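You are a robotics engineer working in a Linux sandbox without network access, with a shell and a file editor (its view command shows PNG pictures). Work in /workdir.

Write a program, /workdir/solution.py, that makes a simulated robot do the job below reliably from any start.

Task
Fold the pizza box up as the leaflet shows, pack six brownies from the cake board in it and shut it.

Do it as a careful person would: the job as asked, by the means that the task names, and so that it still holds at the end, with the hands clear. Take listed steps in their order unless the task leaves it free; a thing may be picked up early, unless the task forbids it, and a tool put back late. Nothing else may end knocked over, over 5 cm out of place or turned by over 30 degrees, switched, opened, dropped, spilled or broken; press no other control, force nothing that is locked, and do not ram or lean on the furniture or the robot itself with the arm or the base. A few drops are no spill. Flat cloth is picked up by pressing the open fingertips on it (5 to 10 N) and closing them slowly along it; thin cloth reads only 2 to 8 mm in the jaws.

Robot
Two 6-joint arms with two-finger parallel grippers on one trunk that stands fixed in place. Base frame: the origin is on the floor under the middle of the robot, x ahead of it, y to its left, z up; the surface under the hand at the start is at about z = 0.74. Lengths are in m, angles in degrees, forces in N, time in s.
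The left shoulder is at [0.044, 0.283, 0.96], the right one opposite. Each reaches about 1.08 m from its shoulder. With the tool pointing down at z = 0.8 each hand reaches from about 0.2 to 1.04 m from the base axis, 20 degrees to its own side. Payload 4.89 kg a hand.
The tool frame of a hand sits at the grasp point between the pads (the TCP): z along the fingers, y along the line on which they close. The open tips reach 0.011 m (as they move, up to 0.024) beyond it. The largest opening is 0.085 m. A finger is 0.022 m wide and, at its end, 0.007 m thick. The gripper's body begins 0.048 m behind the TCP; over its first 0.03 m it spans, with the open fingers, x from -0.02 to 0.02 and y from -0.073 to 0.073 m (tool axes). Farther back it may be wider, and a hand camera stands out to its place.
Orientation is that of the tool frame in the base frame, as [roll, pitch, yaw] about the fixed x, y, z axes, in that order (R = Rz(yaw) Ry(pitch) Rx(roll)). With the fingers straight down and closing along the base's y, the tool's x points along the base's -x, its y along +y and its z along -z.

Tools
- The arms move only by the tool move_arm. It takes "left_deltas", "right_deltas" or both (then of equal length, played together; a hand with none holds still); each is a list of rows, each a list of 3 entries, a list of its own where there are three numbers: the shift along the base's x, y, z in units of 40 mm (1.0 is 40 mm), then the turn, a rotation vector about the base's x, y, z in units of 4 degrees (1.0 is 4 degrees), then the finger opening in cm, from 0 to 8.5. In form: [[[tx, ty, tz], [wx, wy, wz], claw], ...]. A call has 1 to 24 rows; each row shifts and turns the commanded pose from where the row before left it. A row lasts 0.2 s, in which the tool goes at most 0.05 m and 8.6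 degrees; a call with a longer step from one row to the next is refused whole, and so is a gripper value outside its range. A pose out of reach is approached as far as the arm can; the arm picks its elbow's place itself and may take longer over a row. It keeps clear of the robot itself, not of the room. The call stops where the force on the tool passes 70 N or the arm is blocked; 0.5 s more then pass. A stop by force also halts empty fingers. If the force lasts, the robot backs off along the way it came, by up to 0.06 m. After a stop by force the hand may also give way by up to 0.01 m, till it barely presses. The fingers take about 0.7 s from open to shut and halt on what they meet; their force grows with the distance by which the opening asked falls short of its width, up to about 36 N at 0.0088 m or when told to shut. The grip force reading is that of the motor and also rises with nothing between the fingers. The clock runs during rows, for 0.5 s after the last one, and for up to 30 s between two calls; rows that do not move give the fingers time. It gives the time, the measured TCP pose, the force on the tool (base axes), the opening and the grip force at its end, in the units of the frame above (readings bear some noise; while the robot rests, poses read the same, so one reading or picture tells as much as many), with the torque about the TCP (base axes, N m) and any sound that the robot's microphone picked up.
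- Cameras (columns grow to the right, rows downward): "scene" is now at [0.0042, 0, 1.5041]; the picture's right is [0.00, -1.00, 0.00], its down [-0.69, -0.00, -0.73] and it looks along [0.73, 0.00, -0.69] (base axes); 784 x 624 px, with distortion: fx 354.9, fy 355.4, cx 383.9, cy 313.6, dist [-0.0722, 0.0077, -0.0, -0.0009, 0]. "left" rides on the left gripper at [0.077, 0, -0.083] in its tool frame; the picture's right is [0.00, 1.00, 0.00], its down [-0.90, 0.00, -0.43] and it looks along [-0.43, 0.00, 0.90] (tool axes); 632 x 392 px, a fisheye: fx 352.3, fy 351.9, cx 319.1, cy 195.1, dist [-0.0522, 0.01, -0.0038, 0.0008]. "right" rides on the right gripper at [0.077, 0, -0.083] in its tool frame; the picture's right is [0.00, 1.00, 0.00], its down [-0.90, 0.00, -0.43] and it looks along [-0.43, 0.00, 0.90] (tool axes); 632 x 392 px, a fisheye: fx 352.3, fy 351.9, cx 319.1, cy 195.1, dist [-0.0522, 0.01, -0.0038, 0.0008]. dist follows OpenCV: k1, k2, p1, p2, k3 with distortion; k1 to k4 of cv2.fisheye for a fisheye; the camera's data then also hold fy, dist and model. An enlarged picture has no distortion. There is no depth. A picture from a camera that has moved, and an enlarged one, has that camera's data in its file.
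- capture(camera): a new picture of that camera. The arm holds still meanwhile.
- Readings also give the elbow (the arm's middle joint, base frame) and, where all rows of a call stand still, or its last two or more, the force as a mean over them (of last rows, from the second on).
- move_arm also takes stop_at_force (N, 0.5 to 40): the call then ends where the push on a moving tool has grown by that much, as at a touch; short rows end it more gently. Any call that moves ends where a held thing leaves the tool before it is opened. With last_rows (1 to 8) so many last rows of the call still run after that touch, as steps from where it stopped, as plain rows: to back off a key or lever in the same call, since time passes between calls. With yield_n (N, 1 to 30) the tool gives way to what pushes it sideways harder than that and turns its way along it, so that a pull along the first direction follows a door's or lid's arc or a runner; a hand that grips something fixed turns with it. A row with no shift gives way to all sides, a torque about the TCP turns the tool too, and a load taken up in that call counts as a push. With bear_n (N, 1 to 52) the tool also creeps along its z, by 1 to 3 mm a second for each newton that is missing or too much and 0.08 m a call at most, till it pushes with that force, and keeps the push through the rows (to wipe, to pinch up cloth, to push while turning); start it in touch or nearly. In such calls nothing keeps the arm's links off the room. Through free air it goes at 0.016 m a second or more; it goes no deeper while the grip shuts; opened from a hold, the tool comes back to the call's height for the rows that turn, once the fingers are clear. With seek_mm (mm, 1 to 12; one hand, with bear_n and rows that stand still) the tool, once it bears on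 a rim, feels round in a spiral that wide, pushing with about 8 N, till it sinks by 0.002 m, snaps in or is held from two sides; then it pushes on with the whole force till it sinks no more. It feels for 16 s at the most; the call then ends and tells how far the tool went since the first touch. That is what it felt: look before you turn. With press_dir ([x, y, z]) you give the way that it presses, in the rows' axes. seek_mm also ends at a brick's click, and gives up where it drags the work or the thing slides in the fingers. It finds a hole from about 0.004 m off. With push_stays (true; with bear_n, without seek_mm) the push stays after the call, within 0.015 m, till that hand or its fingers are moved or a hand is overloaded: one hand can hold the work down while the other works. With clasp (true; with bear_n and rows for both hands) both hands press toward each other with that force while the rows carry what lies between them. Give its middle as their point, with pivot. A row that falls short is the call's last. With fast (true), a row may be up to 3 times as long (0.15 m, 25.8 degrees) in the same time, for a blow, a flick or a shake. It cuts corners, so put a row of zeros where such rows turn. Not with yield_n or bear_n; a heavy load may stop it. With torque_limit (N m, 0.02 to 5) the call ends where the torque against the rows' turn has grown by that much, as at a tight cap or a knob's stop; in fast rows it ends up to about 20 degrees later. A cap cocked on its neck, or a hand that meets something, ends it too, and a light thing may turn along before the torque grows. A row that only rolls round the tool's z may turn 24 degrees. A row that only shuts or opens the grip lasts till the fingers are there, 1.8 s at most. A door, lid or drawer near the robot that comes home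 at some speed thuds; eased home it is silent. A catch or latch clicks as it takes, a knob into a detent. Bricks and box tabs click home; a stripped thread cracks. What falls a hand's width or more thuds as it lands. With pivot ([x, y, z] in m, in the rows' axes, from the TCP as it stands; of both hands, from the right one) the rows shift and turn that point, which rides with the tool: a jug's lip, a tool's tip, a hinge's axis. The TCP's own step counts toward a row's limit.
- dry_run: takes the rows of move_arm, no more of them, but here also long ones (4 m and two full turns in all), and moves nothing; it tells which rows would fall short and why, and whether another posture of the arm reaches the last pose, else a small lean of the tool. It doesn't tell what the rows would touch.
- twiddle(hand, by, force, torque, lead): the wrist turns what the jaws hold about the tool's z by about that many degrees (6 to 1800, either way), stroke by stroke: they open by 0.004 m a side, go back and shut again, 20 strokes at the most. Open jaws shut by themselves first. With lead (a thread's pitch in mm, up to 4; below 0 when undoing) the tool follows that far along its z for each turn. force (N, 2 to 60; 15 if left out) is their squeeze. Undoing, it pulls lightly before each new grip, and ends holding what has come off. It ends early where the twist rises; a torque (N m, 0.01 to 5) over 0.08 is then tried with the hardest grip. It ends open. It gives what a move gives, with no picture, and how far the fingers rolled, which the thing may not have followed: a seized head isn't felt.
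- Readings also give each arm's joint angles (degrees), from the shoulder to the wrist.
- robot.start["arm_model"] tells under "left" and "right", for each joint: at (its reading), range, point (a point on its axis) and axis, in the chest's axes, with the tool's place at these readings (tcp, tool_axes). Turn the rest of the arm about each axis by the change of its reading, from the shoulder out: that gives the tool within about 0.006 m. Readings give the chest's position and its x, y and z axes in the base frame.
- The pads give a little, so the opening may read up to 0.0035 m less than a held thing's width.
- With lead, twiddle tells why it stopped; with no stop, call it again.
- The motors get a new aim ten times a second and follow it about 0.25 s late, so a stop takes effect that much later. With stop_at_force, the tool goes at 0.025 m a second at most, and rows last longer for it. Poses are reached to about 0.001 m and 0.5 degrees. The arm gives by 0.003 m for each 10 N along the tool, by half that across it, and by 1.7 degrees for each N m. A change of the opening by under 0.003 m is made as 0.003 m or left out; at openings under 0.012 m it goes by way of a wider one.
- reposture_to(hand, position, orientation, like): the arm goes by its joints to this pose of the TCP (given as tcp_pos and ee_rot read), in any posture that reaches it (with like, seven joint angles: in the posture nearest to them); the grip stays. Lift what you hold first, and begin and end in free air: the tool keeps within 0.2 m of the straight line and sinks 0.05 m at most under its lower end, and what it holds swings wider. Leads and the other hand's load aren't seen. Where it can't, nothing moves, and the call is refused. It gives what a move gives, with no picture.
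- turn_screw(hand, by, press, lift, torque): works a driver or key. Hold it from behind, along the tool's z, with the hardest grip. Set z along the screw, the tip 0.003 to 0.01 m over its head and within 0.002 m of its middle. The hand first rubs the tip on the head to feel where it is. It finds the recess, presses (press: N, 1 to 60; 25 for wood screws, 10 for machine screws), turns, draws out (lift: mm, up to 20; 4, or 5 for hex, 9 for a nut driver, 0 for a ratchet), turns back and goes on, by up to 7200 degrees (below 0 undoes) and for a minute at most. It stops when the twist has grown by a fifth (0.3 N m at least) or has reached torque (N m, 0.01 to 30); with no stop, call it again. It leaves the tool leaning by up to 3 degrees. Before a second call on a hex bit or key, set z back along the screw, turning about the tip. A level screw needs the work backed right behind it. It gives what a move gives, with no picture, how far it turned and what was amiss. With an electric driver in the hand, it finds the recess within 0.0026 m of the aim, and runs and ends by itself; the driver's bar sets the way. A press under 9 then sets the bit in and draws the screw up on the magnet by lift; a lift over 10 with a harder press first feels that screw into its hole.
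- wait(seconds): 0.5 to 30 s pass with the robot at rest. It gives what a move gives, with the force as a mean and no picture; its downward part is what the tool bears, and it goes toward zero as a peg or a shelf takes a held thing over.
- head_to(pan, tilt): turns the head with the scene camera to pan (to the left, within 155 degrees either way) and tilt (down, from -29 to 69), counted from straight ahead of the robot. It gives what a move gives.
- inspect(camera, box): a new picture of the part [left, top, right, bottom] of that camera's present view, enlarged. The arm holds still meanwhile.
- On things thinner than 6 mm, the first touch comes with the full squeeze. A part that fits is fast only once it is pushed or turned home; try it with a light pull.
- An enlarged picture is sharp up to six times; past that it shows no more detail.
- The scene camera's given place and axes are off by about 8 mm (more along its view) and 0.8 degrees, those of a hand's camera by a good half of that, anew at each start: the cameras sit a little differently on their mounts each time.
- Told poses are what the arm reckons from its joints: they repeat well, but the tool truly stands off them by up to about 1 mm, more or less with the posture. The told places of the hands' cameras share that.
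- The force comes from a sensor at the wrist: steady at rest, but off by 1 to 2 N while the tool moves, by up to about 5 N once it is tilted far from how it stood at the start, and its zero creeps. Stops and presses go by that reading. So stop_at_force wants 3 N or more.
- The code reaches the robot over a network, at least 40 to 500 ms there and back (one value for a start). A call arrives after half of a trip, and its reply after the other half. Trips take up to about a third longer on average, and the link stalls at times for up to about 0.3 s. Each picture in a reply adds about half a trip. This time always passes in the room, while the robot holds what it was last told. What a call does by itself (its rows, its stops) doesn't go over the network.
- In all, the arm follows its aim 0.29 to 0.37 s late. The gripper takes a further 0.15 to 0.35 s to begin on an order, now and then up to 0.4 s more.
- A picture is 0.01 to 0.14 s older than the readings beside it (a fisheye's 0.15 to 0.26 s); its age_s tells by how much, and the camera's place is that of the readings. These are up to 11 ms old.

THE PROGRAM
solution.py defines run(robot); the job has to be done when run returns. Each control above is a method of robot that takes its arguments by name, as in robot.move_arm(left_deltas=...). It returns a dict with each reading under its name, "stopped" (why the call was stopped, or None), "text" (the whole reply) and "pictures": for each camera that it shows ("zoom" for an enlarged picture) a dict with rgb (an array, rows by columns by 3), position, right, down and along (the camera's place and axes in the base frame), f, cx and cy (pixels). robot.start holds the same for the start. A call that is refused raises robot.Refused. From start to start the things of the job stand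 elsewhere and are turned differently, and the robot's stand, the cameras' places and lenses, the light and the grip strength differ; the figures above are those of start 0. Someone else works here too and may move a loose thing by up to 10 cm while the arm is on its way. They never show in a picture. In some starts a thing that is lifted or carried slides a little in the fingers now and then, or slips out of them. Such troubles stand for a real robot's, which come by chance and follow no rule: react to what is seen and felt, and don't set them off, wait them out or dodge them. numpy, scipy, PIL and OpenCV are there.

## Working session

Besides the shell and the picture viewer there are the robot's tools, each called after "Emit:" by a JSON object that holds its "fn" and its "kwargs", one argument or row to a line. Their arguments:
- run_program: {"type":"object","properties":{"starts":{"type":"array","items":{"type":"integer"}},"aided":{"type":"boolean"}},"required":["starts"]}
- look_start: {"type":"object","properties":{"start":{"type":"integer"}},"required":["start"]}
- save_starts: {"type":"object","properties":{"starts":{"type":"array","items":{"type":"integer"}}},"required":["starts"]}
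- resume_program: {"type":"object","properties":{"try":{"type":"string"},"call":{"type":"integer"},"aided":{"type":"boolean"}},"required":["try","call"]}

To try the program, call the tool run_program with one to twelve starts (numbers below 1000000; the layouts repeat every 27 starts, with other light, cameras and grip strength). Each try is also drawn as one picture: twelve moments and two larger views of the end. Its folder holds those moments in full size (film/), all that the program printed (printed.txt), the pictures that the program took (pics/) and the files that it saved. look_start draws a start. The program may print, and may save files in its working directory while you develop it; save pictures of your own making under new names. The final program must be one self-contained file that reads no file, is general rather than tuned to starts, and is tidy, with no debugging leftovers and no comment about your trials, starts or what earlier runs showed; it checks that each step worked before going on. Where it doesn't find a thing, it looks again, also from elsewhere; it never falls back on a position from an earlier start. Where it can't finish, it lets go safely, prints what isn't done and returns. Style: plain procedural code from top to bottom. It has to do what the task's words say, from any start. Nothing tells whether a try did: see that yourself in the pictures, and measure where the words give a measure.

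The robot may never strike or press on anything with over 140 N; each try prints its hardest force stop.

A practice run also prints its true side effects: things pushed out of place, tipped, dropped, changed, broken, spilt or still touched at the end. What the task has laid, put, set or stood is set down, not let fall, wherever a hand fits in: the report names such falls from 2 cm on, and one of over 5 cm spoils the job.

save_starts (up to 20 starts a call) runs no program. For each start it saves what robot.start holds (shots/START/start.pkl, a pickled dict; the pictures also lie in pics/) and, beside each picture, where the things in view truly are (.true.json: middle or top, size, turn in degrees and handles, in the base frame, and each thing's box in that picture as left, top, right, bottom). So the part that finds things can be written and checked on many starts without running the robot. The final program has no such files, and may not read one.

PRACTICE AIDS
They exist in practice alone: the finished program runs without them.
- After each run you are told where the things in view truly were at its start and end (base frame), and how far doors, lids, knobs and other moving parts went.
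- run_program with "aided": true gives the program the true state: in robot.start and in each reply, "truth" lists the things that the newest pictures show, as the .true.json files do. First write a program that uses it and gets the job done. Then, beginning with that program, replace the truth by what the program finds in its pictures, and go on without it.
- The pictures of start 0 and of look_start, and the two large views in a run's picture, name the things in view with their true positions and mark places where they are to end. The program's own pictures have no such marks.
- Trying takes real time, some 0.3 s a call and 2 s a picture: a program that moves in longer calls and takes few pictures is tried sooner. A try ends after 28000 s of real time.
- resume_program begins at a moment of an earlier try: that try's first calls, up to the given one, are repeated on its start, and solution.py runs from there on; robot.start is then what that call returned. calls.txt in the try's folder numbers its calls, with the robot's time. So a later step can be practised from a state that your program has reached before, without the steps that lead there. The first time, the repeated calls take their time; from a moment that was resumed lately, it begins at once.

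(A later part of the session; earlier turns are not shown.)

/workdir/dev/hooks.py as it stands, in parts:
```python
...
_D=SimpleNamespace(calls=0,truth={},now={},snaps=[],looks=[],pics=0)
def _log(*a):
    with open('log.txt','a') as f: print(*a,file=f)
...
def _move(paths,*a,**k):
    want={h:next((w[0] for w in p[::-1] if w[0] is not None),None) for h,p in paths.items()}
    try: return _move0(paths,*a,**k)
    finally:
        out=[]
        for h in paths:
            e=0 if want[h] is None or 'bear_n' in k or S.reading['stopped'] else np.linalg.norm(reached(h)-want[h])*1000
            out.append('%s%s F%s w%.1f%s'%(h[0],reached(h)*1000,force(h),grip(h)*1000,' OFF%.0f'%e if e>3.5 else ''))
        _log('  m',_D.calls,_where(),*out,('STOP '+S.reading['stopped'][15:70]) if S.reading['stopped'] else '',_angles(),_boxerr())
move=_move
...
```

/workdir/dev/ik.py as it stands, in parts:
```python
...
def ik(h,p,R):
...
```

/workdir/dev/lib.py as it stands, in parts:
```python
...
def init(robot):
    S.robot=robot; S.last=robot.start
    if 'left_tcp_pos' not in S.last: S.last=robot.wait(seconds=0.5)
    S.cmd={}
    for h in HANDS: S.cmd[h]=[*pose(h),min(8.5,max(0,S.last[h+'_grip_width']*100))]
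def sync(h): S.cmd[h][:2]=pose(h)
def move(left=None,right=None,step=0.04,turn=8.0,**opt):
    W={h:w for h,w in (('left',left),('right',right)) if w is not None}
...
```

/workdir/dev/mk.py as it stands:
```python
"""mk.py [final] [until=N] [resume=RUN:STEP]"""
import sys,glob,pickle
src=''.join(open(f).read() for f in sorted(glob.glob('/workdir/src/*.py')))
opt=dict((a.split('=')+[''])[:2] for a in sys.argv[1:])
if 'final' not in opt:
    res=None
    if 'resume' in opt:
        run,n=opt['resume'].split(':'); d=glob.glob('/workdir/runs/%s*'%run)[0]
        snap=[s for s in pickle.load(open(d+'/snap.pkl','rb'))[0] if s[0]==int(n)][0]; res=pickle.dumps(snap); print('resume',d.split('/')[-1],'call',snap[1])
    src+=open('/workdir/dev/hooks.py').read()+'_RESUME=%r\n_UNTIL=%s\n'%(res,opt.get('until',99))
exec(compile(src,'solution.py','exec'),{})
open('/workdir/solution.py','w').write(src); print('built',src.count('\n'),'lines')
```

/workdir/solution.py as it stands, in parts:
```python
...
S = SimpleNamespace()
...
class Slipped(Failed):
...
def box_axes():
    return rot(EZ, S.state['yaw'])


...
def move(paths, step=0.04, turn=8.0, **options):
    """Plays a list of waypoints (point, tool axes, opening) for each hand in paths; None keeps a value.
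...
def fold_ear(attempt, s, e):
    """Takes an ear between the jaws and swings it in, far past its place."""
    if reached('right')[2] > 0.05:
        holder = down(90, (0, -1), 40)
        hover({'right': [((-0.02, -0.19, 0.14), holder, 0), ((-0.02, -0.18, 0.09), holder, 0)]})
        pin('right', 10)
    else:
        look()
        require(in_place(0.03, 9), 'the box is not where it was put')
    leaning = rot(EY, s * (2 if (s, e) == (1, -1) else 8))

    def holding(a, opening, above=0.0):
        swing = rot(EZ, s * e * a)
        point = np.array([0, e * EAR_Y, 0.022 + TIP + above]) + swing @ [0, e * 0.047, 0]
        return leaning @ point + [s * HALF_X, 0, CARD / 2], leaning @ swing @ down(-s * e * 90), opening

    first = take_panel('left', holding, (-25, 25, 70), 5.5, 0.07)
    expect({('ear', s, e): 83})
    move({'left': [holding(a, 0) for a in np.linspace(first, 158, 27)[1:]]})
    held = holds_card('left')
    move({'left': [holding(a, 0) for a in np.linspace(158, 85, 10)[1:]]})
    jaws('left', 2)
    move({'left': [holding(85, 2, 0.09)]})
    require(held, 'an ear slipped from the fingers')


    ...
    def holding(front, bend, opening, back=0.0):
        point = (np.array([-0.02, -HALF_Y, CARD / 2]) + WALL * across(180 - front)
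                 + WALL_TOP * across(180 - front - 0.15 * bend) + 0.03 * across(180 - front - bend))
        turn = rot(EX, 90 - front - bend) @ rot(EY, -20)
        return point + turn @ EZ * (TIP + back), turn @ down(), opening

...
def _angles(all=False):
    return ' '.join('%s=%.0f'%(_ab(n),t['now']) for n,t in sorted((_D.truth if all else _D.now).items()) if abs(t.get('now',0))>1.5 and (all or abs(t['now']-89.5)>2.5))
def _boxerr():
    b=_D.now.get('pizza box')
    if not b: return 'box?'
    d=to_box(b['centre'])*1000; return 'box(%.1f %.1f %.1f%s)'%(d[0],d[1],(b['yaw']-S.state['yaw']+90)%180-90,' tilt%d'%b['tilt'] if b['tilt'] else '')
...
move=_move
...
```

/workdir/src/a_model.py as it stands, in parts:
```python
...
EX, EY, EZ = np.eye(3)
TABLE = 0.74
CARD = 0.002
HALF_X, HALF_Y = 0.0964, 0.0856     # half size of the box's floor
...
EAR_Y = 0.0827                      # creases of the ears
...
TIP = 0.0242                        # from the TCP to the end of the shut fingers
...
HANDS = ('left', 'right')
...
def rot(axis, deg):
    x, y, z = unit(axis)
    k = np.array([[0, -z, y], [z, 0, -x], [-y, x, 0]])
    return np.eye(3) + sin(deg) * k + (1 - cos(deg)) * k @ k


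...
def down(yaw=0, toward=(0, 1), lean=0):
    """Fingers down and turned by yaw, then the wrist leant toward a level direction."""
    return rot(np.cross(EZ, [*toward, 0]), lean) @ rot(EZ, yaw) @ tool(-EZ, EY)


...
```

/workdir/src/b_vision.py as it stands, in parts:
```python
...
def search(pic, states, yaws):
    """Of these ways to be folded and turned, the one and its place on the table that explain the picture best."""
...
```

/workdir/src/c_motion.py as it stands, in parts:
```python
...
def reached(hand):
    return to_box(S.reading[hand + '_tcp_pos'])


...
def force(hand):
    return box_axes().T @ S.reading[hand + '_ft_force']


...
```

```bash
cd /workdir && grep -E ' (m|LOOK) (10[3-9]|1[1-4][0-9]) ' runs/056_start43/log.txt | sed -E 's/ +/ /g; s/\[ /[/g; s/box\?//; s/\| true//' | cut -c1-130 | grep -vE 'take_panel|jaws' ; echo; for r in 055_start16 052_start11 055_start1; do grep -E 'fold_ear.*(pin|:8[0-9][0-9] )' runs/$r/log.txt | sed -E 's/ +/ /g; s/\[ /[/g' | cut -c1-150 | sed -n '2,4p;14,16p'; done
```

```text
 m 103 fold_side:845/rise l[129.2 34.4 138.9] F[-0.1 0.4 -0.2] w0.0 r[-19.5 -52.8 113.4] F[1.3 -0.2 -2.1] w0.0 OFF27 
 m 104 fold_side:845/rise r[-19.2 -52.9 139.8] F[1.1 -0.1 -1.5] w0.0 
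 m 105 fold_ear:855/hover r[-19.6 -180.6 90. ] F[1. 0.3 -0.8] w0.0 
 LOOK 106 fold_ear:855/hover ok  q146  
 m 107 fold_ear:855/hover r[-19.5 -180.4 89.7] F[1.5 0.3 -1.2] w0.0 
 LOOK 108 fold_ear:855/hover ok  q161  
 m 109 fold_ear:855/hover r[-19.2 -180.3 89.6] F[1.5 -0.1 -1.2] w0.0 
 m 110 fold_ear:856/pin r[-19.4 -181.2 39.9] F[1.1 0.2 -1. ] w0.0 
 m 111 fold_ear:856/pin r[-19.4 -181.5 27.2] F[0.9 0.8 0.2] w0.0 STOP 9 (right hand): the force on the tool changed by as muc 
 m 112 fold_ear:856/pin r[-19.4 -181.6 26.8] F[-1.9 -0.1 10.1] w0.0 
 LOOK 113 fold_ear:856/pin ok  q160  
 m 118 fold_ear:869 l[-85.8 37.6 48.5] F[1.1 -5.3 0.2] w2.4 
 m 119 fold_ear:871 l[-57.5 86.5 52.6] F[1. 0.2 0.3] w2.4 
 m 121 fold_ear:873 l[-70.4 86.7 141.3] F[-0.1 -0.1 0.1] w19.9 
 LOOK 122 fold_ear:858/look ok  q167  
 m 127 fold_ear:869 l[83.8 40.2 49.9] F[0.5 5.4 4.9] w2.4 
 m 128 fold_ear:871 l[55.1 86.5 53.8] F[1.7 1.2 2.2] w2.4 
 m 130 fold_ear:873 l[67.6 86.9 141.7] F[0.2 -0. 0.2] w19.9 
 LOOK 131 fold_ear:858/look ok  q223  
 m 136 fold_ear:869 l[-85.4 -39.6 48.9] F[1.7 1.5 1.1] w2.4 
 m 137 fold_ear:871 l[-56.3 -88.9 53.5] F[3.9 -2.6 3.3] w2.4 
 m 139 fold_ear:873 l[-70.2 -88.4 141.8] F[0.4 -0. 0. ] w19.9 
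 LOOK 140 fold_ear:858/look ok  q116  
 m 145 fold_ear:869 l[79.6 -40.4 48.5] F[-1.1 -1.4 3.3] w2.8 
 m 146 fold_ear:871 l[50.2 -87.8 49.5] F[0. 0.5 4.2] w2.4 
 m 148 fold_ear:873 l[53.2 -87.5 138.5] F[0.6 0.3 0.3] w19.9 
 m 149 lift_front:881/rise r[-20.6 -181.2 134. ] F[0.8 0.5 -1.5] w0.0 OFF6 

 m 110 fold_ear:832/pin r[-20.1 -180. 27.7] F[-1.5 0.6 1.1] w0.0 STOP 9 (right hand): the force on the tool changed by as muc lfe=-36 rbe=-26 rfe=-26 
 m 111 fold_ear:832/pin r[-20.2 -180.1 27.3] F[-4.3 0.3 10.6] w0.0 lfe=-36 rbe=-26 rfe=-26 rs=81 box(-1.6 -0.0 -0.5)
 LOOK 112 fold_ear:832/pin ok box(-1.4 -0.0 -0.4) q203 | true lfe=-36 rbe=-26 rfe=-26 rs=81
 m 144 fold_ear:845 l[81.4 -39.8 50.3] F[-2.1 -0.3 5.7] w2.5 lfe=81 rbe=82 rfe=156 box(4.0 0.7 -1.3)
 m 145 fold_ear:847 l[51.3 -88.5 50.5] F[-0.2 -0.6 2.7] w2.5 lfe=81 ls=83 rfe=84 box(4.0 0.7 -1.3)
 m 147 fold_ear:849 l[54.5 -88.1 139.4] F[-0.1 -0.3 0.1] w19.9 lfe=81 ls=83 rfe=81 rs=82 box(4.0 0.7 -1.3)
 m 100 fold_ear:790/pin r[-19.2 -179.4 27.9] F[1.4 -1.3 -2.1] w0.0 STOP 9 (right hand): the force on the tool changed by as muc lfe=-35 ls=83 rbe=-26 
 m 101 fold_ear:790/pin r[-19.2 -179.6 27.5] F[-2.4 -1.7 10.3] w0.0 lfe=-35 ls=83 rbe=-26 rfe=-26 rs=81 box(-0.1 -1.1 -0.3)
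 LOOK 102 fold_ear:790/pin ok box(-0.2 -1.2 -0.3) q231 | true lfe=-35 ls=83 rbe=-26 rfe=-26 rs=81
 m 134 fold_ear:803 l[80.6 -41.1 50.3] F[-1.4 -4.6 3.9] w2.4 fw=-2 lfe=82 rbe=82 rfe=158 box(0.8 -1.0 -0.4)
 m 135 fold_ear:805 l[51.9 -87.2 49.9] F[0.1 -1.4 2.3] w2.4 lfe=82 ls=82 rbe=82 rfe=86 box(0.8 -1.0 0.6)
 m 137 fold_ear:807 l[54.7 -87.7 139. ] F[-0.3 -0.1 0.1] w20.0 lfe=82 ls=82 rbe=82 rfe=82 rs=81 box(0.8 -1.0 0.6)
 m 106 fold_ear:832/pin r[-19.5 -179.6 28.2] F[-0.9 0.4 -1. ] w0.0 STOP 8 (right hand): the force on the tool changed by as muc lfe=-36 ls=84 rbe=-34 
 m 107 fold_ear:832/pin r[-19.5 -179.7 27.7] F[-3.4 0.1 9.7] w0.0 lfe=-36 ls=84 rbe=-34 rfe=-34 rs=83 box(-1.0 0.2 -0.5)
 LOOK 108 fold_ear:832/pin ok box(-1.2 0.0 -0.5) q286 | true lfe=-36 ls=84 rbe=-34 rfe=-34 rs=83
 m 140 fold_ear:845 l[80.7 -39.6 49.4] F[-0.9 -0.5 4.1] w2.4 lfe=82 rbe=82 rfe=158 box(2.5 -0.0 -0.8)
 m 141 fold_ear:847 l[51.2 -87.9 50. ] F[-2.9 0.7 2.7] w2.4 lfe=82 ls=82 rbe=82 rfe=84 box(3.5 -0.1 -0.8)
 m 143 fold_ear:849 l[55.3 -87.6 139.5] F[-0.1 -0.6 -1. ] w20.0 lfe=82 ls=82 rbe=82 rfe=82 rs=84 box(3.5 -0.1 -0.8)
```

```bash
cd /workdir && python3 - <<'E'
s=open('dev/hooks.py').read()
s=s.replace("""        _log('  m',_D.calls""","""        for h in HANDS:
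            if h not in paths and reached(h)[2]<0.06: out.append('(%s z%.1f F%s)'%(h[0],reached(h)[2]*1000,force(h)))
        _log('  m',_D.calls""")
open('dev/hooks.py','w').write(s)
E
grep -hE 'lift_front:[0-9]+/rise' runs/05[356]_*/log.txt | grep -E '^  m 1[2-5]' | sed -E 's/ +/ /g; s/\[ /[/g' | grep -E 'r\[-(19|2[0-9])' | cut -c1-75 | head -12; python3 dev/mk.py resume=056_start43:6 until=10
```

```text
 m 152 lift_front:851/rise r[-20.2 -179.8 135.1] F[-1.8 -0.8 -0.6] w0.0 OFF
 m 136 lift_front:851/rise r[-20.7 -180.9 136.4] F[-1.1 1. 1.1] w0.0 OFF4 l
 m 144 lift_front:851/rise r[-20.5 -177.9 135.1] F[1.9 1.5 -0.6] w0.0 OFF5 
 m 144 lift_front:857/rise r[-19.8 -179.5 134.5] F[-1.4 0.7 -2.3] w0.0 OFF6
 m 152 lift_front:857/rise r[-20.9 -180.4 134.7] F[1.5 1.1 1.3] w0.0 OFF5 l
 m 148 lift_front:857/rise r[-21.3 -178.3 134.5] F[-2. 0.6 -0.6] w0.0 OFF6 
 m 135 lift_front:857/rise r[-20.6 -180.2 135.2] F[1.3 -0.6 -1.2] w0.0 OFF5
 m 136 lift_front:857/rise r[-20.5 -178.5 135.2] F[0.4 0.4 -0.5] w0.0 OFF5 
 m 127 lift_front:857/rise r[-20. -179.4 135.7] F[1.3 0.3 0.8] w0.0 OFF4 lf
 m 149 lift_front:881/rise r[-20.6 -181.2 134. ] F[0.8 0.5 -1.5] w0.0 OFF6 
 m 146 lift_front:881/rise r[-20.4 -179.1 135.4] F[1.3 -1. 0. ] w0.0 OFF5 b
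 m 147 lift_front:881/rise r[-21.5 -181. 134.8] F[-2.4 -0.5 -0.6] w0.0 OFF5
resume 056_start43 call 104
built 1528 lines
```

Emit:
{"fn": "resume_program", "kwargs": {
  "try": "056_start43",
  "call": 104,
  "aided": true
}}

```text
start 43: the program ran to its end; ended at 272 s after 47 calls; force stops 0; side effects: none; picture: runs/058_start43/film.png
truly, at the start (base frame, m): pizza box middle [0.794, 0.219, 0.741], turned -14.0 degrees; brownie middle [0.806, -0.036, 0.76], turned -98.0 degrees; pizza box inside top [0.795, 0.22, 0.742], turned -14.0 degrees; brownie middle [0.795, -0.114, 0.76], turned -98.0 degrees; brownie middle [0.885, -0.047, 0.76], turned -94.0 degrees; brownie middle [0.716, -0.103, 0.76], turned -99.0 degrees; brownie middle [0.875, -0.124, 0.76], turned -98.0 degrees; brownie middle [0.727, -0.026, 0.76], turned -94.0 degrees; pizza box left front ear middle [0.649, 0.138, 0.741], turned to -0.0 degrees (shut 90.0, open 0.0); pizza box left side middle [0.675, 0.247, 0.741], turned to -0.0 degrees (shut 90.0, open 0.0); folded teal t-shirt middle [0.835, -0.3, 0.771], turned -89.0 degrees; pizza box left back ear middle [0.701, 0.355, 0.741], turned to 0.0 degrees (shut 90.0, open 0.0); folded teal t-shirt middle [0.845, -0.296, 0.75], turned -91.0 degrees; cake board middle [0.801, -0.075, 0.745], turned -98.0 degrees; pizza box front wall middle [0.768, 0.11, 0.741], turned to -0.0 degrees (shut 90.0, open 0.0); pizza box wall top middle [0.761, 0.081, 0.741], turned to -0.0 degrees (shut 90.0, open 0.0)
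truly, at the end (base frame, m): pizza box middle [0.799, 0.292, 0.742], turned -43.0 degrees; brownie middle [0.806, -0.036, 0.76], turned -98.0 degrees; pizza box inside top [0.8, 0.293, 0.743], turned -43.0 degrees; brownie middle [0.795, -0.114, 0.76], turned -98.0 degrees; brownie middle [0.716, -0.103, 0.76], turned -99.0 degrees; brownie middle [0.875, -0.124, 0.76], turned -98.0 degrees; brownie middle [0.727, -0.026, 0.76], turned -94.0 degrees; pizza box right front ear middle [0.789, 0.159, 0.772], turned to 41.7 degrees (shut 90.0, open 0.0); pizza box inner wall middle [0.684, 0.167, 0.742], turned to -0.3 degrees (shut 90.0, open 0.0); pizza box wall top middle [0.704, 0.188, 0.742], turned to -0.2 degrees (shut 90.0, open 0.0); pizza box front wall middle [0.723, 0.21, 0.742], turned to 0.1 degrees (shut 90.0, open 0.0); pizza box right side middle [0.874, 0.223, 0.768], turned to 78.0 degrees (shut 90.0, open 0.0); cake board middle [0.801, -0.075, 0.745], turned -98.0 degrees; pizza box left front ear middle [0.687, 0.275, 0.771], turned to 78.5 degrees (shut 90.0, open 0.0); pizza box right back ear middle [0.913, 0.306, 0.773], turned to 80.4 degrees (shut 90.0, open 0.0); pizza box left side middle [0.726, 0.36, 0.767], turned to 81.8 degrees (shut 90.0, open 0.0)
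truly, parts that move: pizza box left front ear turns from 90 (shut) to 0 (open) degrees: -0 at the start, -76.7 to 155.1 on the way, 78.5 at the end; pizza box left side turns from 90 (shut) to 0 (open) degrees: -0 at the start, -1.2 to 161.8 on the way, 81.8 at the end; pizza box left back ear turns from 90 (shut) to 0 (open) degrees: 0 at the start, -76.7 to 158.6 on the way, 81.9 at the end; pizza box front wall turns from 90 (shut) to 0 (open) degrees: -0 at the start, -1.5 to 2.3 on the way, 0.1 at the end; pizza box wall top turns from 90 (shut) to 0 (open) degrees: -0 at the start, -0.2 to 0.5 on the way, -0.2 at the end; pizza box left lid wing turns from 90 (shut) to 0 (open) degrees: 0 at the start, -0.1 to 0 on the way, -0.1 at the end; pizza box lid turns from 90 (shut) to 0 (open) degrees: 0 at the start, 0 to 0 on the way, 0 at the end; pizza box lid flap turns from 90 (shut) to 0 (open) degrees: 0 at the start, 0 to 0 on the way, 0 at the end
The box is folded, packed with six brownies and shut.
```

```bash
cd /workdir; sed -E 's/ +/ /g; s/\[ /[/g; s/fold_ear://' runs/058_start43/log.txt | grep -E '\(r |LOOK|pin' | sed -E 's/ l\[[^]]*\]//' | cut -c1-150
```

```text
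 LOOK 109 855/hover ok box(-0.9 -0.1 0.2) q146 | true lfe=-36 rbe=-10 rfe=-10 rs=78
 LOOK 111 855/hover ok box(-0.8 0.0 0.3) q160 | true lfe=-36 rbe=-10 rfe=-10 rs=78
 m 113 856/pin r[-19.1 -180.6 40. ] F[0.8 0.3 -0.5] w0.0 lfe=-36 rbe=-10 rfe=-10 rs=78 box(-0.8 0.0 0.3)
 m 114 856/pin r[-19.3 -180.7 27.4] F[1.5 0.2 0. ] w0.0 STOP 9 (right hand): the force on the tool changed by as muc lfe=-36 rbe=-10 rfe=-10 rs=78 box
 m 115 856/pin r[-19.3 -180.8 27. ] F[-1.7 -0. 10. ] w0.0 lfe=-36 rbe=-10 rfe=-10 rs=78 box(-0.8 0.0 0.3)
 LOOK 116 856/pin ok box(-0.7 0.2 0.3) q161 | true lfe=-36 rbe=-10 rfe=-10 rs=78
 m 117 867/take_panel F[0.2 -0.2 -0.1] w55.3 (r z27.0 F[-1.2 -0.2 9.5]) lbe=-36 lfe=-36 ls=83 rfe=-10 box(-0.7 0.2 0.3)
 m 118 867/take_panel F[0.1 0.2 0.8] w55.3 (r z27.0 F[-1. 0.2 9.5]) lbe=-36 lfe=-36 ls=83 box(-0.7 0.2 0.3)
 m 119 867/take_panel F[0.1 1.1 0.6] w2.4 (r z27.0 F[-0.9 -0.4 9.8]) lbe=-24 lfe=-36 ls=82 box(-1.7 0.2 0.3)
 m 121 869 F[2. -5.2 0.4] w2.4 (r z26.7 F[-0.2 2.7 9.5]) lbe=159 lfe=-36 ls=82 rfe=-10 box(-1.7 1.2 0.3)
 m 122 871 F[-0.1 0.1 0.6] w2.4 (r z26.7 F[-0.2 2.1 9.7]) lbe=86 lfe=-36 ls=82 rfe=-10 box(-2.6 1.2 1.3)
 m 123 872/jaws F[0.4 -0.3 0.7] w19.9 (r z26.7 F[0. 2.6 9.9]) lbe=82 lfe=-36 ls=82 rfe=-10 box(-2.6 1.2 1.3)
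 m 124 873 F[0.4 -0.4 0. ] w19.9 (r z26.7 F[0.5 2.7 9.2]) lbe=82 lfe=-36 ls=82 rfe=-10 box(-2.6 1.2 1.3)
 LOOK 125 858/look ok box(-0.9 0.3 0.6) q167 | true lbe=82 lfe=-36 ls=82 rfe=-10
 m 126 867/take_panel F[0.1 0.3 0.3] w54.9 (r z26.7 F[0.3 2.4 9.3]) lfe=-36 rbe=-10 rfe=-10 rs=78 box(-0.9 0.3 0.6)
 m 127 867/take_panel F[0.2 0.5 1. ] w54.9 (r z26.7 F[-0.2 2.5 9.6]) lfe=-36 rbe=-10 rs=78 box(-0.9 0.3 0.6)
 m 128 867/take_panel F[-1.9 0.1 3. ] w2.4 (r z26.7 F[0.4 2.7 9.4]) lfe=-36 rbe=-26 rs=81 box(-0.9 0.3 0.6)
 m 130 869 F[0.2 7.3 4.1] w2.4 (r z26.8 F[-0.9 -2.1 9.7]) lfe=-36 rbe=157 rfe=-10 rs=82 box(-2.0 -1.7 0.6)
 m 131 871 F[0.7 1.5 1.5] w2.4 (r z26.8 F[-0.5 -2.3 9.3]) lbe=82 lfe=-36 rbe=85 rs=82 box(-2.0 -1.7 0.6)
 m 132 872/jaws F[0.3 0.3 0.3] w19.9 (r z26.8 F[-1.3 -2.5 10.1]) lbe=82 lfe=-36 rbe=82 rs=78 box(-2.0 -1.7 0.6)
 m 133 873 F[-0.1 0.4 0.1] w19.9 (r z26.8 F[-1.1 -2.8 9.8]) lfe=-36 rbe=82 rfe=-10 rs=78 box(-2.0 -1.7 0.6)
 LOOK 134 858/look ok box(-0.4 0.2 0.1) q219 | true lfe=-36 rbe=82 rfe=-10 rs=78
 m 135 867/take_panel F[0.2 0.3 0.3] w54.9 (r z26.8 F[-0.9 -2.8 10.2]) lfe=-36 ls=82 rfe=-10 rs=78 box(-0.4 0.2 0.1)
 m 136 867/take_panel F[0.5 -0.3 0.7] w54.9 (r z26.8 F[-1.6 -2.4 10.1]) lfe=-36 ls=82 rfe=-10 rs=78 box(-0.4 0.2 0.1)
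 m 137 867/take_panel F[3. -0.3 0.9] w2.4 (r z26.8 F[-1.2 -2.4 10.2]) lfe=-26 ls=81 rfe=-10 rs=78 box(-1.4 0.3 0.1)
 m 139 869 F[0.1 3.4 1.6] w2.4 (r z26.9 F[-0.5 -1.1 10. ]) lbe=82 lfe=155 ls=83 rfe=-10 box(-8.3 1.8 2.1)
 m 140 871 F[2.4 -2.9 1.5] w2.8 OFF4 (r z26.9 F[-0.8 -1. 9.8]) lbe=82 lfe=83 ls=82 rfe=-10 box(-8.3 1.8 2.1)
 m 141 872/jaws F[-0. -0.1 0. ] w19.9 (r z26.9 F[-0.5 -0.5 9.8]) lbe=82 lfe=80 ls=82 rfe=-10 box(-8.3 1.8 2.1)
 m 142 873 F[-0. -0.1 0.2] w19.9 (r z26.9 F[-0.2 -1.1 9.4]) lbe=82 lfe=80 ls=82 rfe=-10 box(-8.3 1.8 2.1)
 LOOK 143 858/look ok box(-1.3 -0.1 -0.3) q131 | true lbe=82 lfe=80 ls=82 rfe=-10
 m 144 867/take_panel F[-0.5 0.3 -0.1] w54.9 OFF4 (r z26.9 F[-0.5 -0.5 9.8]) lfe=80 ls=82 rfe=-10 rs=78 box(-1.3 -0.1 -0.3)
 m 145 867/take_panel F[-0.1 0.2 0.5] w54.9 (r z26.9 F[-0.7 -0.7 9.7]) lfe=80 ls=82 rfe=-10 rs=78 box(-1.3 -0.1 -0.3)
 m 146 867/take_panel F[2.6 2.7 0.5] w2.4 (r z26.9 F[-0.8 -0.6 10.2]) fw=2 lfe=80 ls=82 rfe=-24 box(-1.3 -0.1 -0.3 tilt2)
 m 148 869 F[-0.4 -0.2 4.3] w2.8 OFF4 (r z24.8 F[-4.5 -0.1 10.7]) lfe=78 rbe=80 rfe=108 box(96.0 42.4 -49.3)
 m 149 871 F[1.1 -0. 2.4] w2.4 OFF4 (r z24.8 F[-5. 0.5 10.7]) lfe=78 rbe=80 rfe=36 box(94.9 41.5 -49.3)
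 m 150 872/jaws F[0.1 0.3 0.3] w19.9 (r z24.8 F[-4.6 0. 10.9]) lfe=78 ls=82 rfe=42 rs=78 box(95.7 40.4 -49.3)
 m 151 873 F[0.2 0.5 0.2] w19.9 OFF4 (r z24.8 F[-2.1 0.7 10.1]) lfe=78 rbe=80 rfe=42 rs=78 box(95.6 39.4 -49.3)
```

```bash
cd /workdir
python3 dev/mk.py resume=058_start43:9 until=10 && python3 - <<'E'
s=open('/workdir/solution.py').read()
a="    move({'left': [holding(a, 0) for a in np.linspace(first, 158, 27)[1:]]})\n"
assert a in s
s=s.replace(a,"    for a0 in range(-25,155,15):\n        move({'left': [holding(a0+7.5, 0),holding(a0+15, 0)]}); S.robot.capture(camera='scene'); _log('    T',a0+15,box_axes().T@np.array(S.reading['left_moment'])*100,_angles(True),_boxerr())\n")
open('/workdir/solution.py','w').write(s)
E
```

```text
resume 058_start43 call 142
built 1528 lines
```

Emit:
{"fn": "resume_program", "kwargs": {
  "try": "058_start43",
  "call": 142,
  "aided": true
}}

```text
start 43: the program ran to its end; ended at 283 s after 34 calls; force stops 0; side effects: none; picture: runs/059_start43/film.png
truly, at the start (base frame, m): pizza box middle [0.794, 0.219, 0.741], turned -14.0 degrees; brownie middle [0.806, -0.036, 0.76], turned -98.0 degrees; pizza box inside top [0.795, 0.22, 0.742], turned -14.0 degrees; brownie middle [0.795, -0.114, 0.76], turned -98.0 degrees; brownie middle [0.885, -0.047, 0.76], turned -94.0 degrees; brownie middle [0.716, -0.103, 0.76], turned -99.0 degrees; brownie middle [0.875, -0.124, 0.76], turned -98.0 degrees; brownie middle [0.727, -0.026, 0.76], turned -94.0 degrees; pizza box left front ear middle [0.649, 0.138, 0.741], turned to -0.0 degrees (shut 90.0, open 0.0); pizza box left side middle [0.675, 0.247, 0.741], turned to -0.0 degrees (shut 90.0, open 0.0); folded teal t-shirt middle [0.835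, -0.3, 0.771], turned -89.0 degrees; pizza box left back ear middle [0.701, 0.355, 0.741], turned to 0.0 degrees (shut 90.0, open 0.0); folded teal t-shirt middle [0.845, -0.296, 0.75], turned -91.0 degrees; cake board middle [0.801, -0.075, 0.745], turned -98.0 degrees; pizza box front wall middle [0.768, 0.11, 0.741], turned to -0.0 degrees (shut 90.0, open 0.0); pizza box wall top middle [0.761, 0.081, 0.741], turned to -0.0 degrees (shut 90.0, open 0.0)
truly, at the end (base frame, m): pizza box middle [0.801, 0.295, 0.741], turned -45.0 degrees; brownie middle [0.806, -0.036, 0.76], turned -98.0 degrees; pizza box inside top [0.802, 0.296, 0.743], turned -45.0 degrees; brownie middle [0.795, -0.114, 0.76], turned -98.0 degrees; brownie middle [0.885, -0.047, 0.76], turned -94.0 degrees; brownie middle [0.716, -0.103, 0.76], turned -99.0 degrees; brownie middle [0.875, -0.124, 0.76], turned -98.0 degrees; brownie middle [0.727, -0.026, 0.76], turned -94.0 degrees; pizza box right front ear middle [0.786, 0.162, 0.771], turned to 39.9 degrees (shut 90.0, open 0.0); pizza box inner wall middle [0.681, 0.175, 0.742], turned to -0.6 degrees (shut 90.0, open 0.0); pizza box wall top middle [0.701, 0.195, 0.742], turned to -0.5 degrees (shut 90.0, open 0.0); pizza box front wall middle [0.722, 0.216, 0.742], turned to 0.8 degrees (shut 90.0, open 0.0); pizza box right side middle [0.873, 0.223, 0.767], turned to 78.2 degrees (shut 90.0, open 0.0); cake board middle [0.801, -0.075, 0.745], turned -98.0 degrees; pizza box left front ear middle [0.688, 0.283, 0.771], turned to 78.9 degrees (shut 90.0, open 0.0); pizza box right back ear middle [0.915, 0.304, 0.773], turned to 80.4 degrees (shut 90.0, open 0.0)
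truly, parts that move: pizza box left front ear turns from 90 (shut) to 0 (open) degrees: -0 at the start, -36 to 155.1 on the way, 78.9 at the end; pizza box left side turns from 90 (shut) to 0 (open) degrees: -0 at the start, -0 to 83.2 on the way, 81.9 at the end; pizza box left back ear turns from 90 (shut) to 0 (open) degrees: 0 at the start, -36 to 158.6 on the way, 81.9 at the end; pizza box front wall turns from 90 (shut) to 0 (open) degrees: -0 at the start, -1.5 to 2.6 on the way, 0.8 at the end; pizza box wall top turns from 90 (shut) to 0 (open) degrees: -0 at the start, -1.5 to 0.5 on the way, -0.5 at the end; pizza box right side turns from 90 (shut) to 0 (open) degrees: 77.6 at the start, 77.5 to 91.2 on the way, 78.2 at the end; pizza box right back ear turns from 90 (shut) to 0 (open) degrees: -9.5 at the start, -25.5 to 157.1 on the way, 80.4 at the end; pizza box right front ear turns from 90 (shut) to 0 (open) degrees: -9.6 at the start, -23.9 to 104.5 on the way, 39.9 at the end
The box is folded, packed with six brownies and shut.
```

```bash
cd /workdir && sed -E 's/ +/ /g; s/\[ /[/g; s/fold_ear://' runs/059_start43/log.txt | python3 -c "
import sys,re
p=''
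for l in sys.stdin:
    if l.startswith(' T'): print(l.split(']')[0]+']',*re.findall(r'(?:fw|rfe|rs)=\S+|box.*',l),'|',p)
    m=re.search(r'l\[.*\] F\[.*?\] w\S+.*?\)',l); p=m[0] if m else ''
"
```

```text
 T -10 [9.4 -6.1 -12. ] fw=2 rfe=-9 rs=88 box(-1.0 -0.1 -0.3 tilt3) | l[105.3 -130.6 47. ] F[3.3 1.5 2.4] w2.4 (r z26.7 F[-0.7 -0.6 9.9])
 T 5 [-8.3 -48.4 74. ] fw=2 rfe=-2 rs=89 box(-0.9 0.9 -1.3 tilt2) | l[95.7 -131.9 47.4] F[11.9 -1.4 0.9] w4.6 (r z27.2 F[-5.3 0.3 11.2])
 T 20 [-8.5 -31.3 94. ] fw=2 rfe=-2 rs=89 box(-2.0 9.1 -6.3 tilt2) | l[83.4 -130.2 48. ] F[9.6 -5.1 1.7] w8.4 OFF4 (r z27.3 F[-4.3 2.4 9.7])
 T 35 [-6.1 -18.4 83. ] fw=2 rfe=-2 rs=88 box(51.5 38.4 -32.3 tilt1) | l[71.4 -125.4 48.8] F[6.7 -5.9 3.5] w11.9 OFF4 (r z27.4 F[-2.6 3.2 7.3])
 T 50 [6.8 -1.8 2. ] rs=88 box(97.1 41.4 -50.3) | l[60.2 -115.3 49.3] F[1.4 0. 2.9] w2.4 (r z24.7 F[-2.3 0.1 10. ])
 T 65 [0.7 -3.1 0. ] rfe=14 rs=89 box(97.1 41.4 -51.3) | l[53.8 -105.2 49.3] F[1.6 -0.7 3.1] w2.4 (r z24.7 F[-2. 0.6 10.2])
 T 80 [1.2 -16.2 -2. ] rfe=29 rs=90 box(97.1 41.4 -51.3) | l[50.1 -93.4 49.3] F[0.6 -1.7 3.6] w2.4 (r z24.7 F[-2. 0.5 10.4])
 T 95 [1.7 -12.3 4. ] rfe=44 rs=90 box(97.1 41.4 -51.3) | l[49.8 -81.5 49.5] F[-0.5 -0.3 3.2] w2.4 (r z24.7 F[-1.9 0.3 9.8])
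 T 110 [2. -18.3 4. ] rfe=59 rs=90 box(98.2 42.3 -51.3) | l[52.4 -68.7 49.4] F[-0.1 -0.3 2.7] w2.4 (r z24.7 F[-2. 0.4 10.1])
 T 125 [0.7 -21.2 5. ] rfe=74 rs=90 box(98.2 42.3 -51.3) | l[57.6 -57.9 48.9] F[-0.5 0.2 2.6] w2.4 (r z24.7 F[-1.8 0.2 10.1])
 T 140 [6.1 -26.8 6. ] rfe=89 rs=91 box(98.3 43.3 -51.3) | l[66.5 -49. 49. ] F[0.3 0.3 2.7] w2.8 (r z24.7 F[-2. 0.4 10.2])
 T 155 [16.5 -42.1 -2. ] rfe=104 rs=91 box(98.2 42.3 -51.3) | l[76.4 -42.6 48.4] F[-1.9 -0.5 4.9] w2.8 (r z24.7 F[-1.4 0.6 9.7])
```

```bash
cd /workdir && cat dev/ik.py | head -50 | cut -c1-220; sed -n 1,22p dev/reach.py | cut -c1-220; grep -hE '^STEP (3|8) ' runs/05[2356]_*/log.txt | awk '{print $2,$(NF>12?9:8)}' >/dev/null; grep -hE '^STEP 8 ' runs/05[2356]_*/log.txt | grep -oE '\(0\.[0-9]+ 0\.[0-9]+ [-0-9.]+\)' | sort | tr '\n' ' '
```

```text
import numpy as np
def ik(h,p,R):
    "margin of reach (m), wrist-2 angle from singular (deg), roll q6, q4, heights of wrist points"
    s=1 if h=='left' else -1; base=np.array([0.06,0.42*s,0.96]); z=R[:,2]
    P5=p-0.242*z; d=P5-base; r=np.hypot(d[0],d[1]); az=np.arctan2(d[1],d[0])+s*np.arcsin(min(1,0.134/r))
    er=np.array([np.cos(az),np.sin(az),0]); ey=np.array([-np.sin(az),np.cos(az),0])
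    a5=np.cross(z,ey); n=np.linalg.norm(a5); a5/=n
    P4=P5-0.1*a5; d=P4-base; D=np.hypot(d@er,d[2])
    y0=np.cross(a5,z); q6=np.degrees(np.arctan2(R[:,1]@np.cross(-z,y0),R[:,1]@y0))
    return 0.817-D,np.degrees(np.arcsin(min(1,n))),q6,P5,P4
import sys,re; sys.path.insert(0,'/workdir/dev')
from ik import ik
exec(open('/workdir/solution.py').read())
REC={}
def move(left=None,right=None,**k):
    for h,w in (('left',left),('right',right)):
        if w is None: continue
        for p,R,c in (w if isinstance(w,list) else [w]):
            p0,R0,c0=S.cmd[h]; S.cmd[h]=[p0 if p is None else np.array(p,float),R0 if R is None else R,0]
            m,q5,q6,P5,P4=ik(h,*S.cmd[h][:2]); REC.setdefault((S.stage,h),[]).append((m,q5,q6))
def nop(*a,**k): return 0
truth_frame=zoom=rep=log=sync=touch=push=nop
def pose(h,r=None): return S.cmd[h][:2]
def loc(h): return np.array([-1,0,0])
def seat(h,hinge,out,r,half,f=10): move(**{h:(hinge+out*(r+half)+EZ*TIP,None,None)}); return -10
S.last={'left_ft_force':np.zeros(3),'right_ft_force':np.zeros(3),'text':''}
def check(stages,x,y,yaw):
    REC.clear(); S.o=np.array([x,y,0.74]); S.B=rot(EZ,yaw); S.cmd={h:[np.array([0.6,0.3*s,1]),DOWN,0] for h,s in (('left',1),('right',-1))}
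    for st in stages: S.stage=st; eval(st)
    print('%.2f %.2f %3d'%(x,y,yaw),' '.join('%s/%s %d'%(k[0][:8],k[1][0],min(a[0] for a in v)*1000)+('!s' if min(a[1] for a in v)<20 else '')+('!r%d'%max(abs(a[2]) for a in v) if max(abs(a[2]) for a in v)>165 else '') f
if __name__=='__main__':
    for x,y in ((0.70,0.15),(0.74,0.19),(0.77,0.19)):
(0.693 0.176 0.1) (0.695 0.210 0.8) (0.701 0.178 -0.6) (0.704 0.183 4.0) (0.704 0.203 1.2) (0.706 0.181 3.8) (0.706 0.185 2.8) (0.706 0.214 2.6) (0.707 0.172 1.8) (0.707 0.177 3.3) (0.707 0.186 2.4) (0.707 0.208 3.3) (0.708 0.222 4.1) (0.709 0.204 4.2) (0.709 0.259 4.3) (0.710 0.179 4.8) (0.711 0.175 2.1) (0.711 0.227 6.6) (0.713 0.202 2.2) (0.713 0.264 2.4) (0.716 0.242 3.7) (0.720 0.239 3.1) (0.724 0.178 2.4) (0.742 0.177 2.1) 
```

```bash
cd /workdir && cat > dev/t3.py <<'E'
import sys; sys.path.insert(0,'/workdir/dev')
from ik import ik
exec(open('/workdir/src/a_model.py').read())
for x,y,yaw in ((.706,.18,3),(.716,.242,3),(.724,.178,2.4),(.742,.177,2.1)):
    row=[]
    for lean in (2,5,8):
        s,e=1,-1; leaning=rot(EY,s*lean); m=[]
        for a,above in ((-25,.07),(-25,0),(0,0),(30,0),(90,0),(158,0)):
            swing=rot(EZ,s*e*a); p=np.array([0,e*EAR_Y,.022+TIP+above])+swing@[0,e*.047,0]
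            p=leaning@p+[s*HALF_X,0,CARD/2]; R=leaning@swing@down(-s*e*90); B=rot(EZ,yaw)
            m.append(ik('left',B@p+[x,y,TABLE],B@R)[0]*1000)
        row.append('%d:%s'%(lean,np.round(m).astype(int)))
    print(x,y,*row)
E
python3 dev/t3.py
```

```text
0.706 0.18 2:[ 55  67  82 106 146 138] 5:[ 37  53  68  92 131 123] 8:[ 20  39  54  77 116 108]
0.716 0.242 2:[ 69  82  98 122 160 148] 5:[ 51  67  83 107 145 133] 8:[ 34  53  69  92 129 117]
0.724 0.178 2:[ 38  50  66  90 129 121] 5:[ 21  36  52  75 114 106] 8:[ 3 22 37 61 99 90]
0.742 0.177 2:[ 22  33  49  73 112 103] 5:[ 4 19 35 59 98 88] 8:[-13   5  21  44  82  73]
```

```bash
cd /workdir && grep -E ' (m|LOOK|BR) (33[0-9]|34[0-9]|35[0-1]) ' runs/056_start50/log.txt | sed -E 's/ +/ /g; s/\[ /[/g; s/box\?//; s/\| true//; s/pack_brownie://' | cut -c1-150; grep -hE 'pack_brownie.*/carry r\[[^]]* 3[0-9]\.[0-9 ]*\]' runs/05[356]_*/log.txt | sed -E 's/.*F\[([^]]*)\].*/\1/' | awk '{m=sqrt($1*$1+$2*$2+$3*$3); h[int(m*2)/2]++} END{for(k in h) print k,h[k]}' | sort -n | tr '\n' ';'
```

```text
 BR 330 1229/pick_up 0.15 [([125, -225, 10], -1), ([45, -147, 10], -1), ([45, -225, 10], -1)]
 m 331 1229/pick_up r[125.1 -229.7 64.8] F[-0.4 1.3 0.5] w64.0 
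 m 332 1229/pick_up r[124.7 -229.8 34.2] F[0. 1. 0.3] w64.0 
 m 333 1229/pick_up r[124.7 -229.8 34.1] F[0.1 0.7 0.6] w48.6 
 m 334 1229/pick_up r[124.6 -229.9 34.6] F[0.2 0.6 1.9] w40.0 
 m 339 1231/carry r[125. -230. 89.] F[0.6 0.8 -0.7] w40.0 
 m 340 1232/carry r[-31.9 39.8 89.3] F[0. 0.2 -0.5] w40.0 
 LOOK 341 1233/look ok  q301 back=14 lid=2 q299 back=14 lid=2  
 m 342 1235/carry r[-32.6 39.5 89.1] F[0.3 0.9 -0.8] w40.0 
 m 343 1236/carry r[-31.9 39.8 32.6] F[0.3 0.6 0.7] w40.0 STOP 15 (right hand): the force on the tool changed by as mu 
 m 348 1240/carry r[-32.4 39.7 89.9] F[0.1 0.8 -0.8] w40.0 
 m 349 1241/carry r[125. -230.5 90.2] F[-0.1 1. -0.3] w40.0 
 m 350 1242/set_down r[125.5 -230.5 39.1] F[0.1 0.9 0. ] w40.0 STOP 18 (right hand): the force on the tool changed by as mu 
 m 351 1242/set_down r[125.5 -230.5 39.1] F[-0.1 0.9 0.2] w49.9 
0 14;0.5 61;1 41;1.5 14;2 2;3 2;
```

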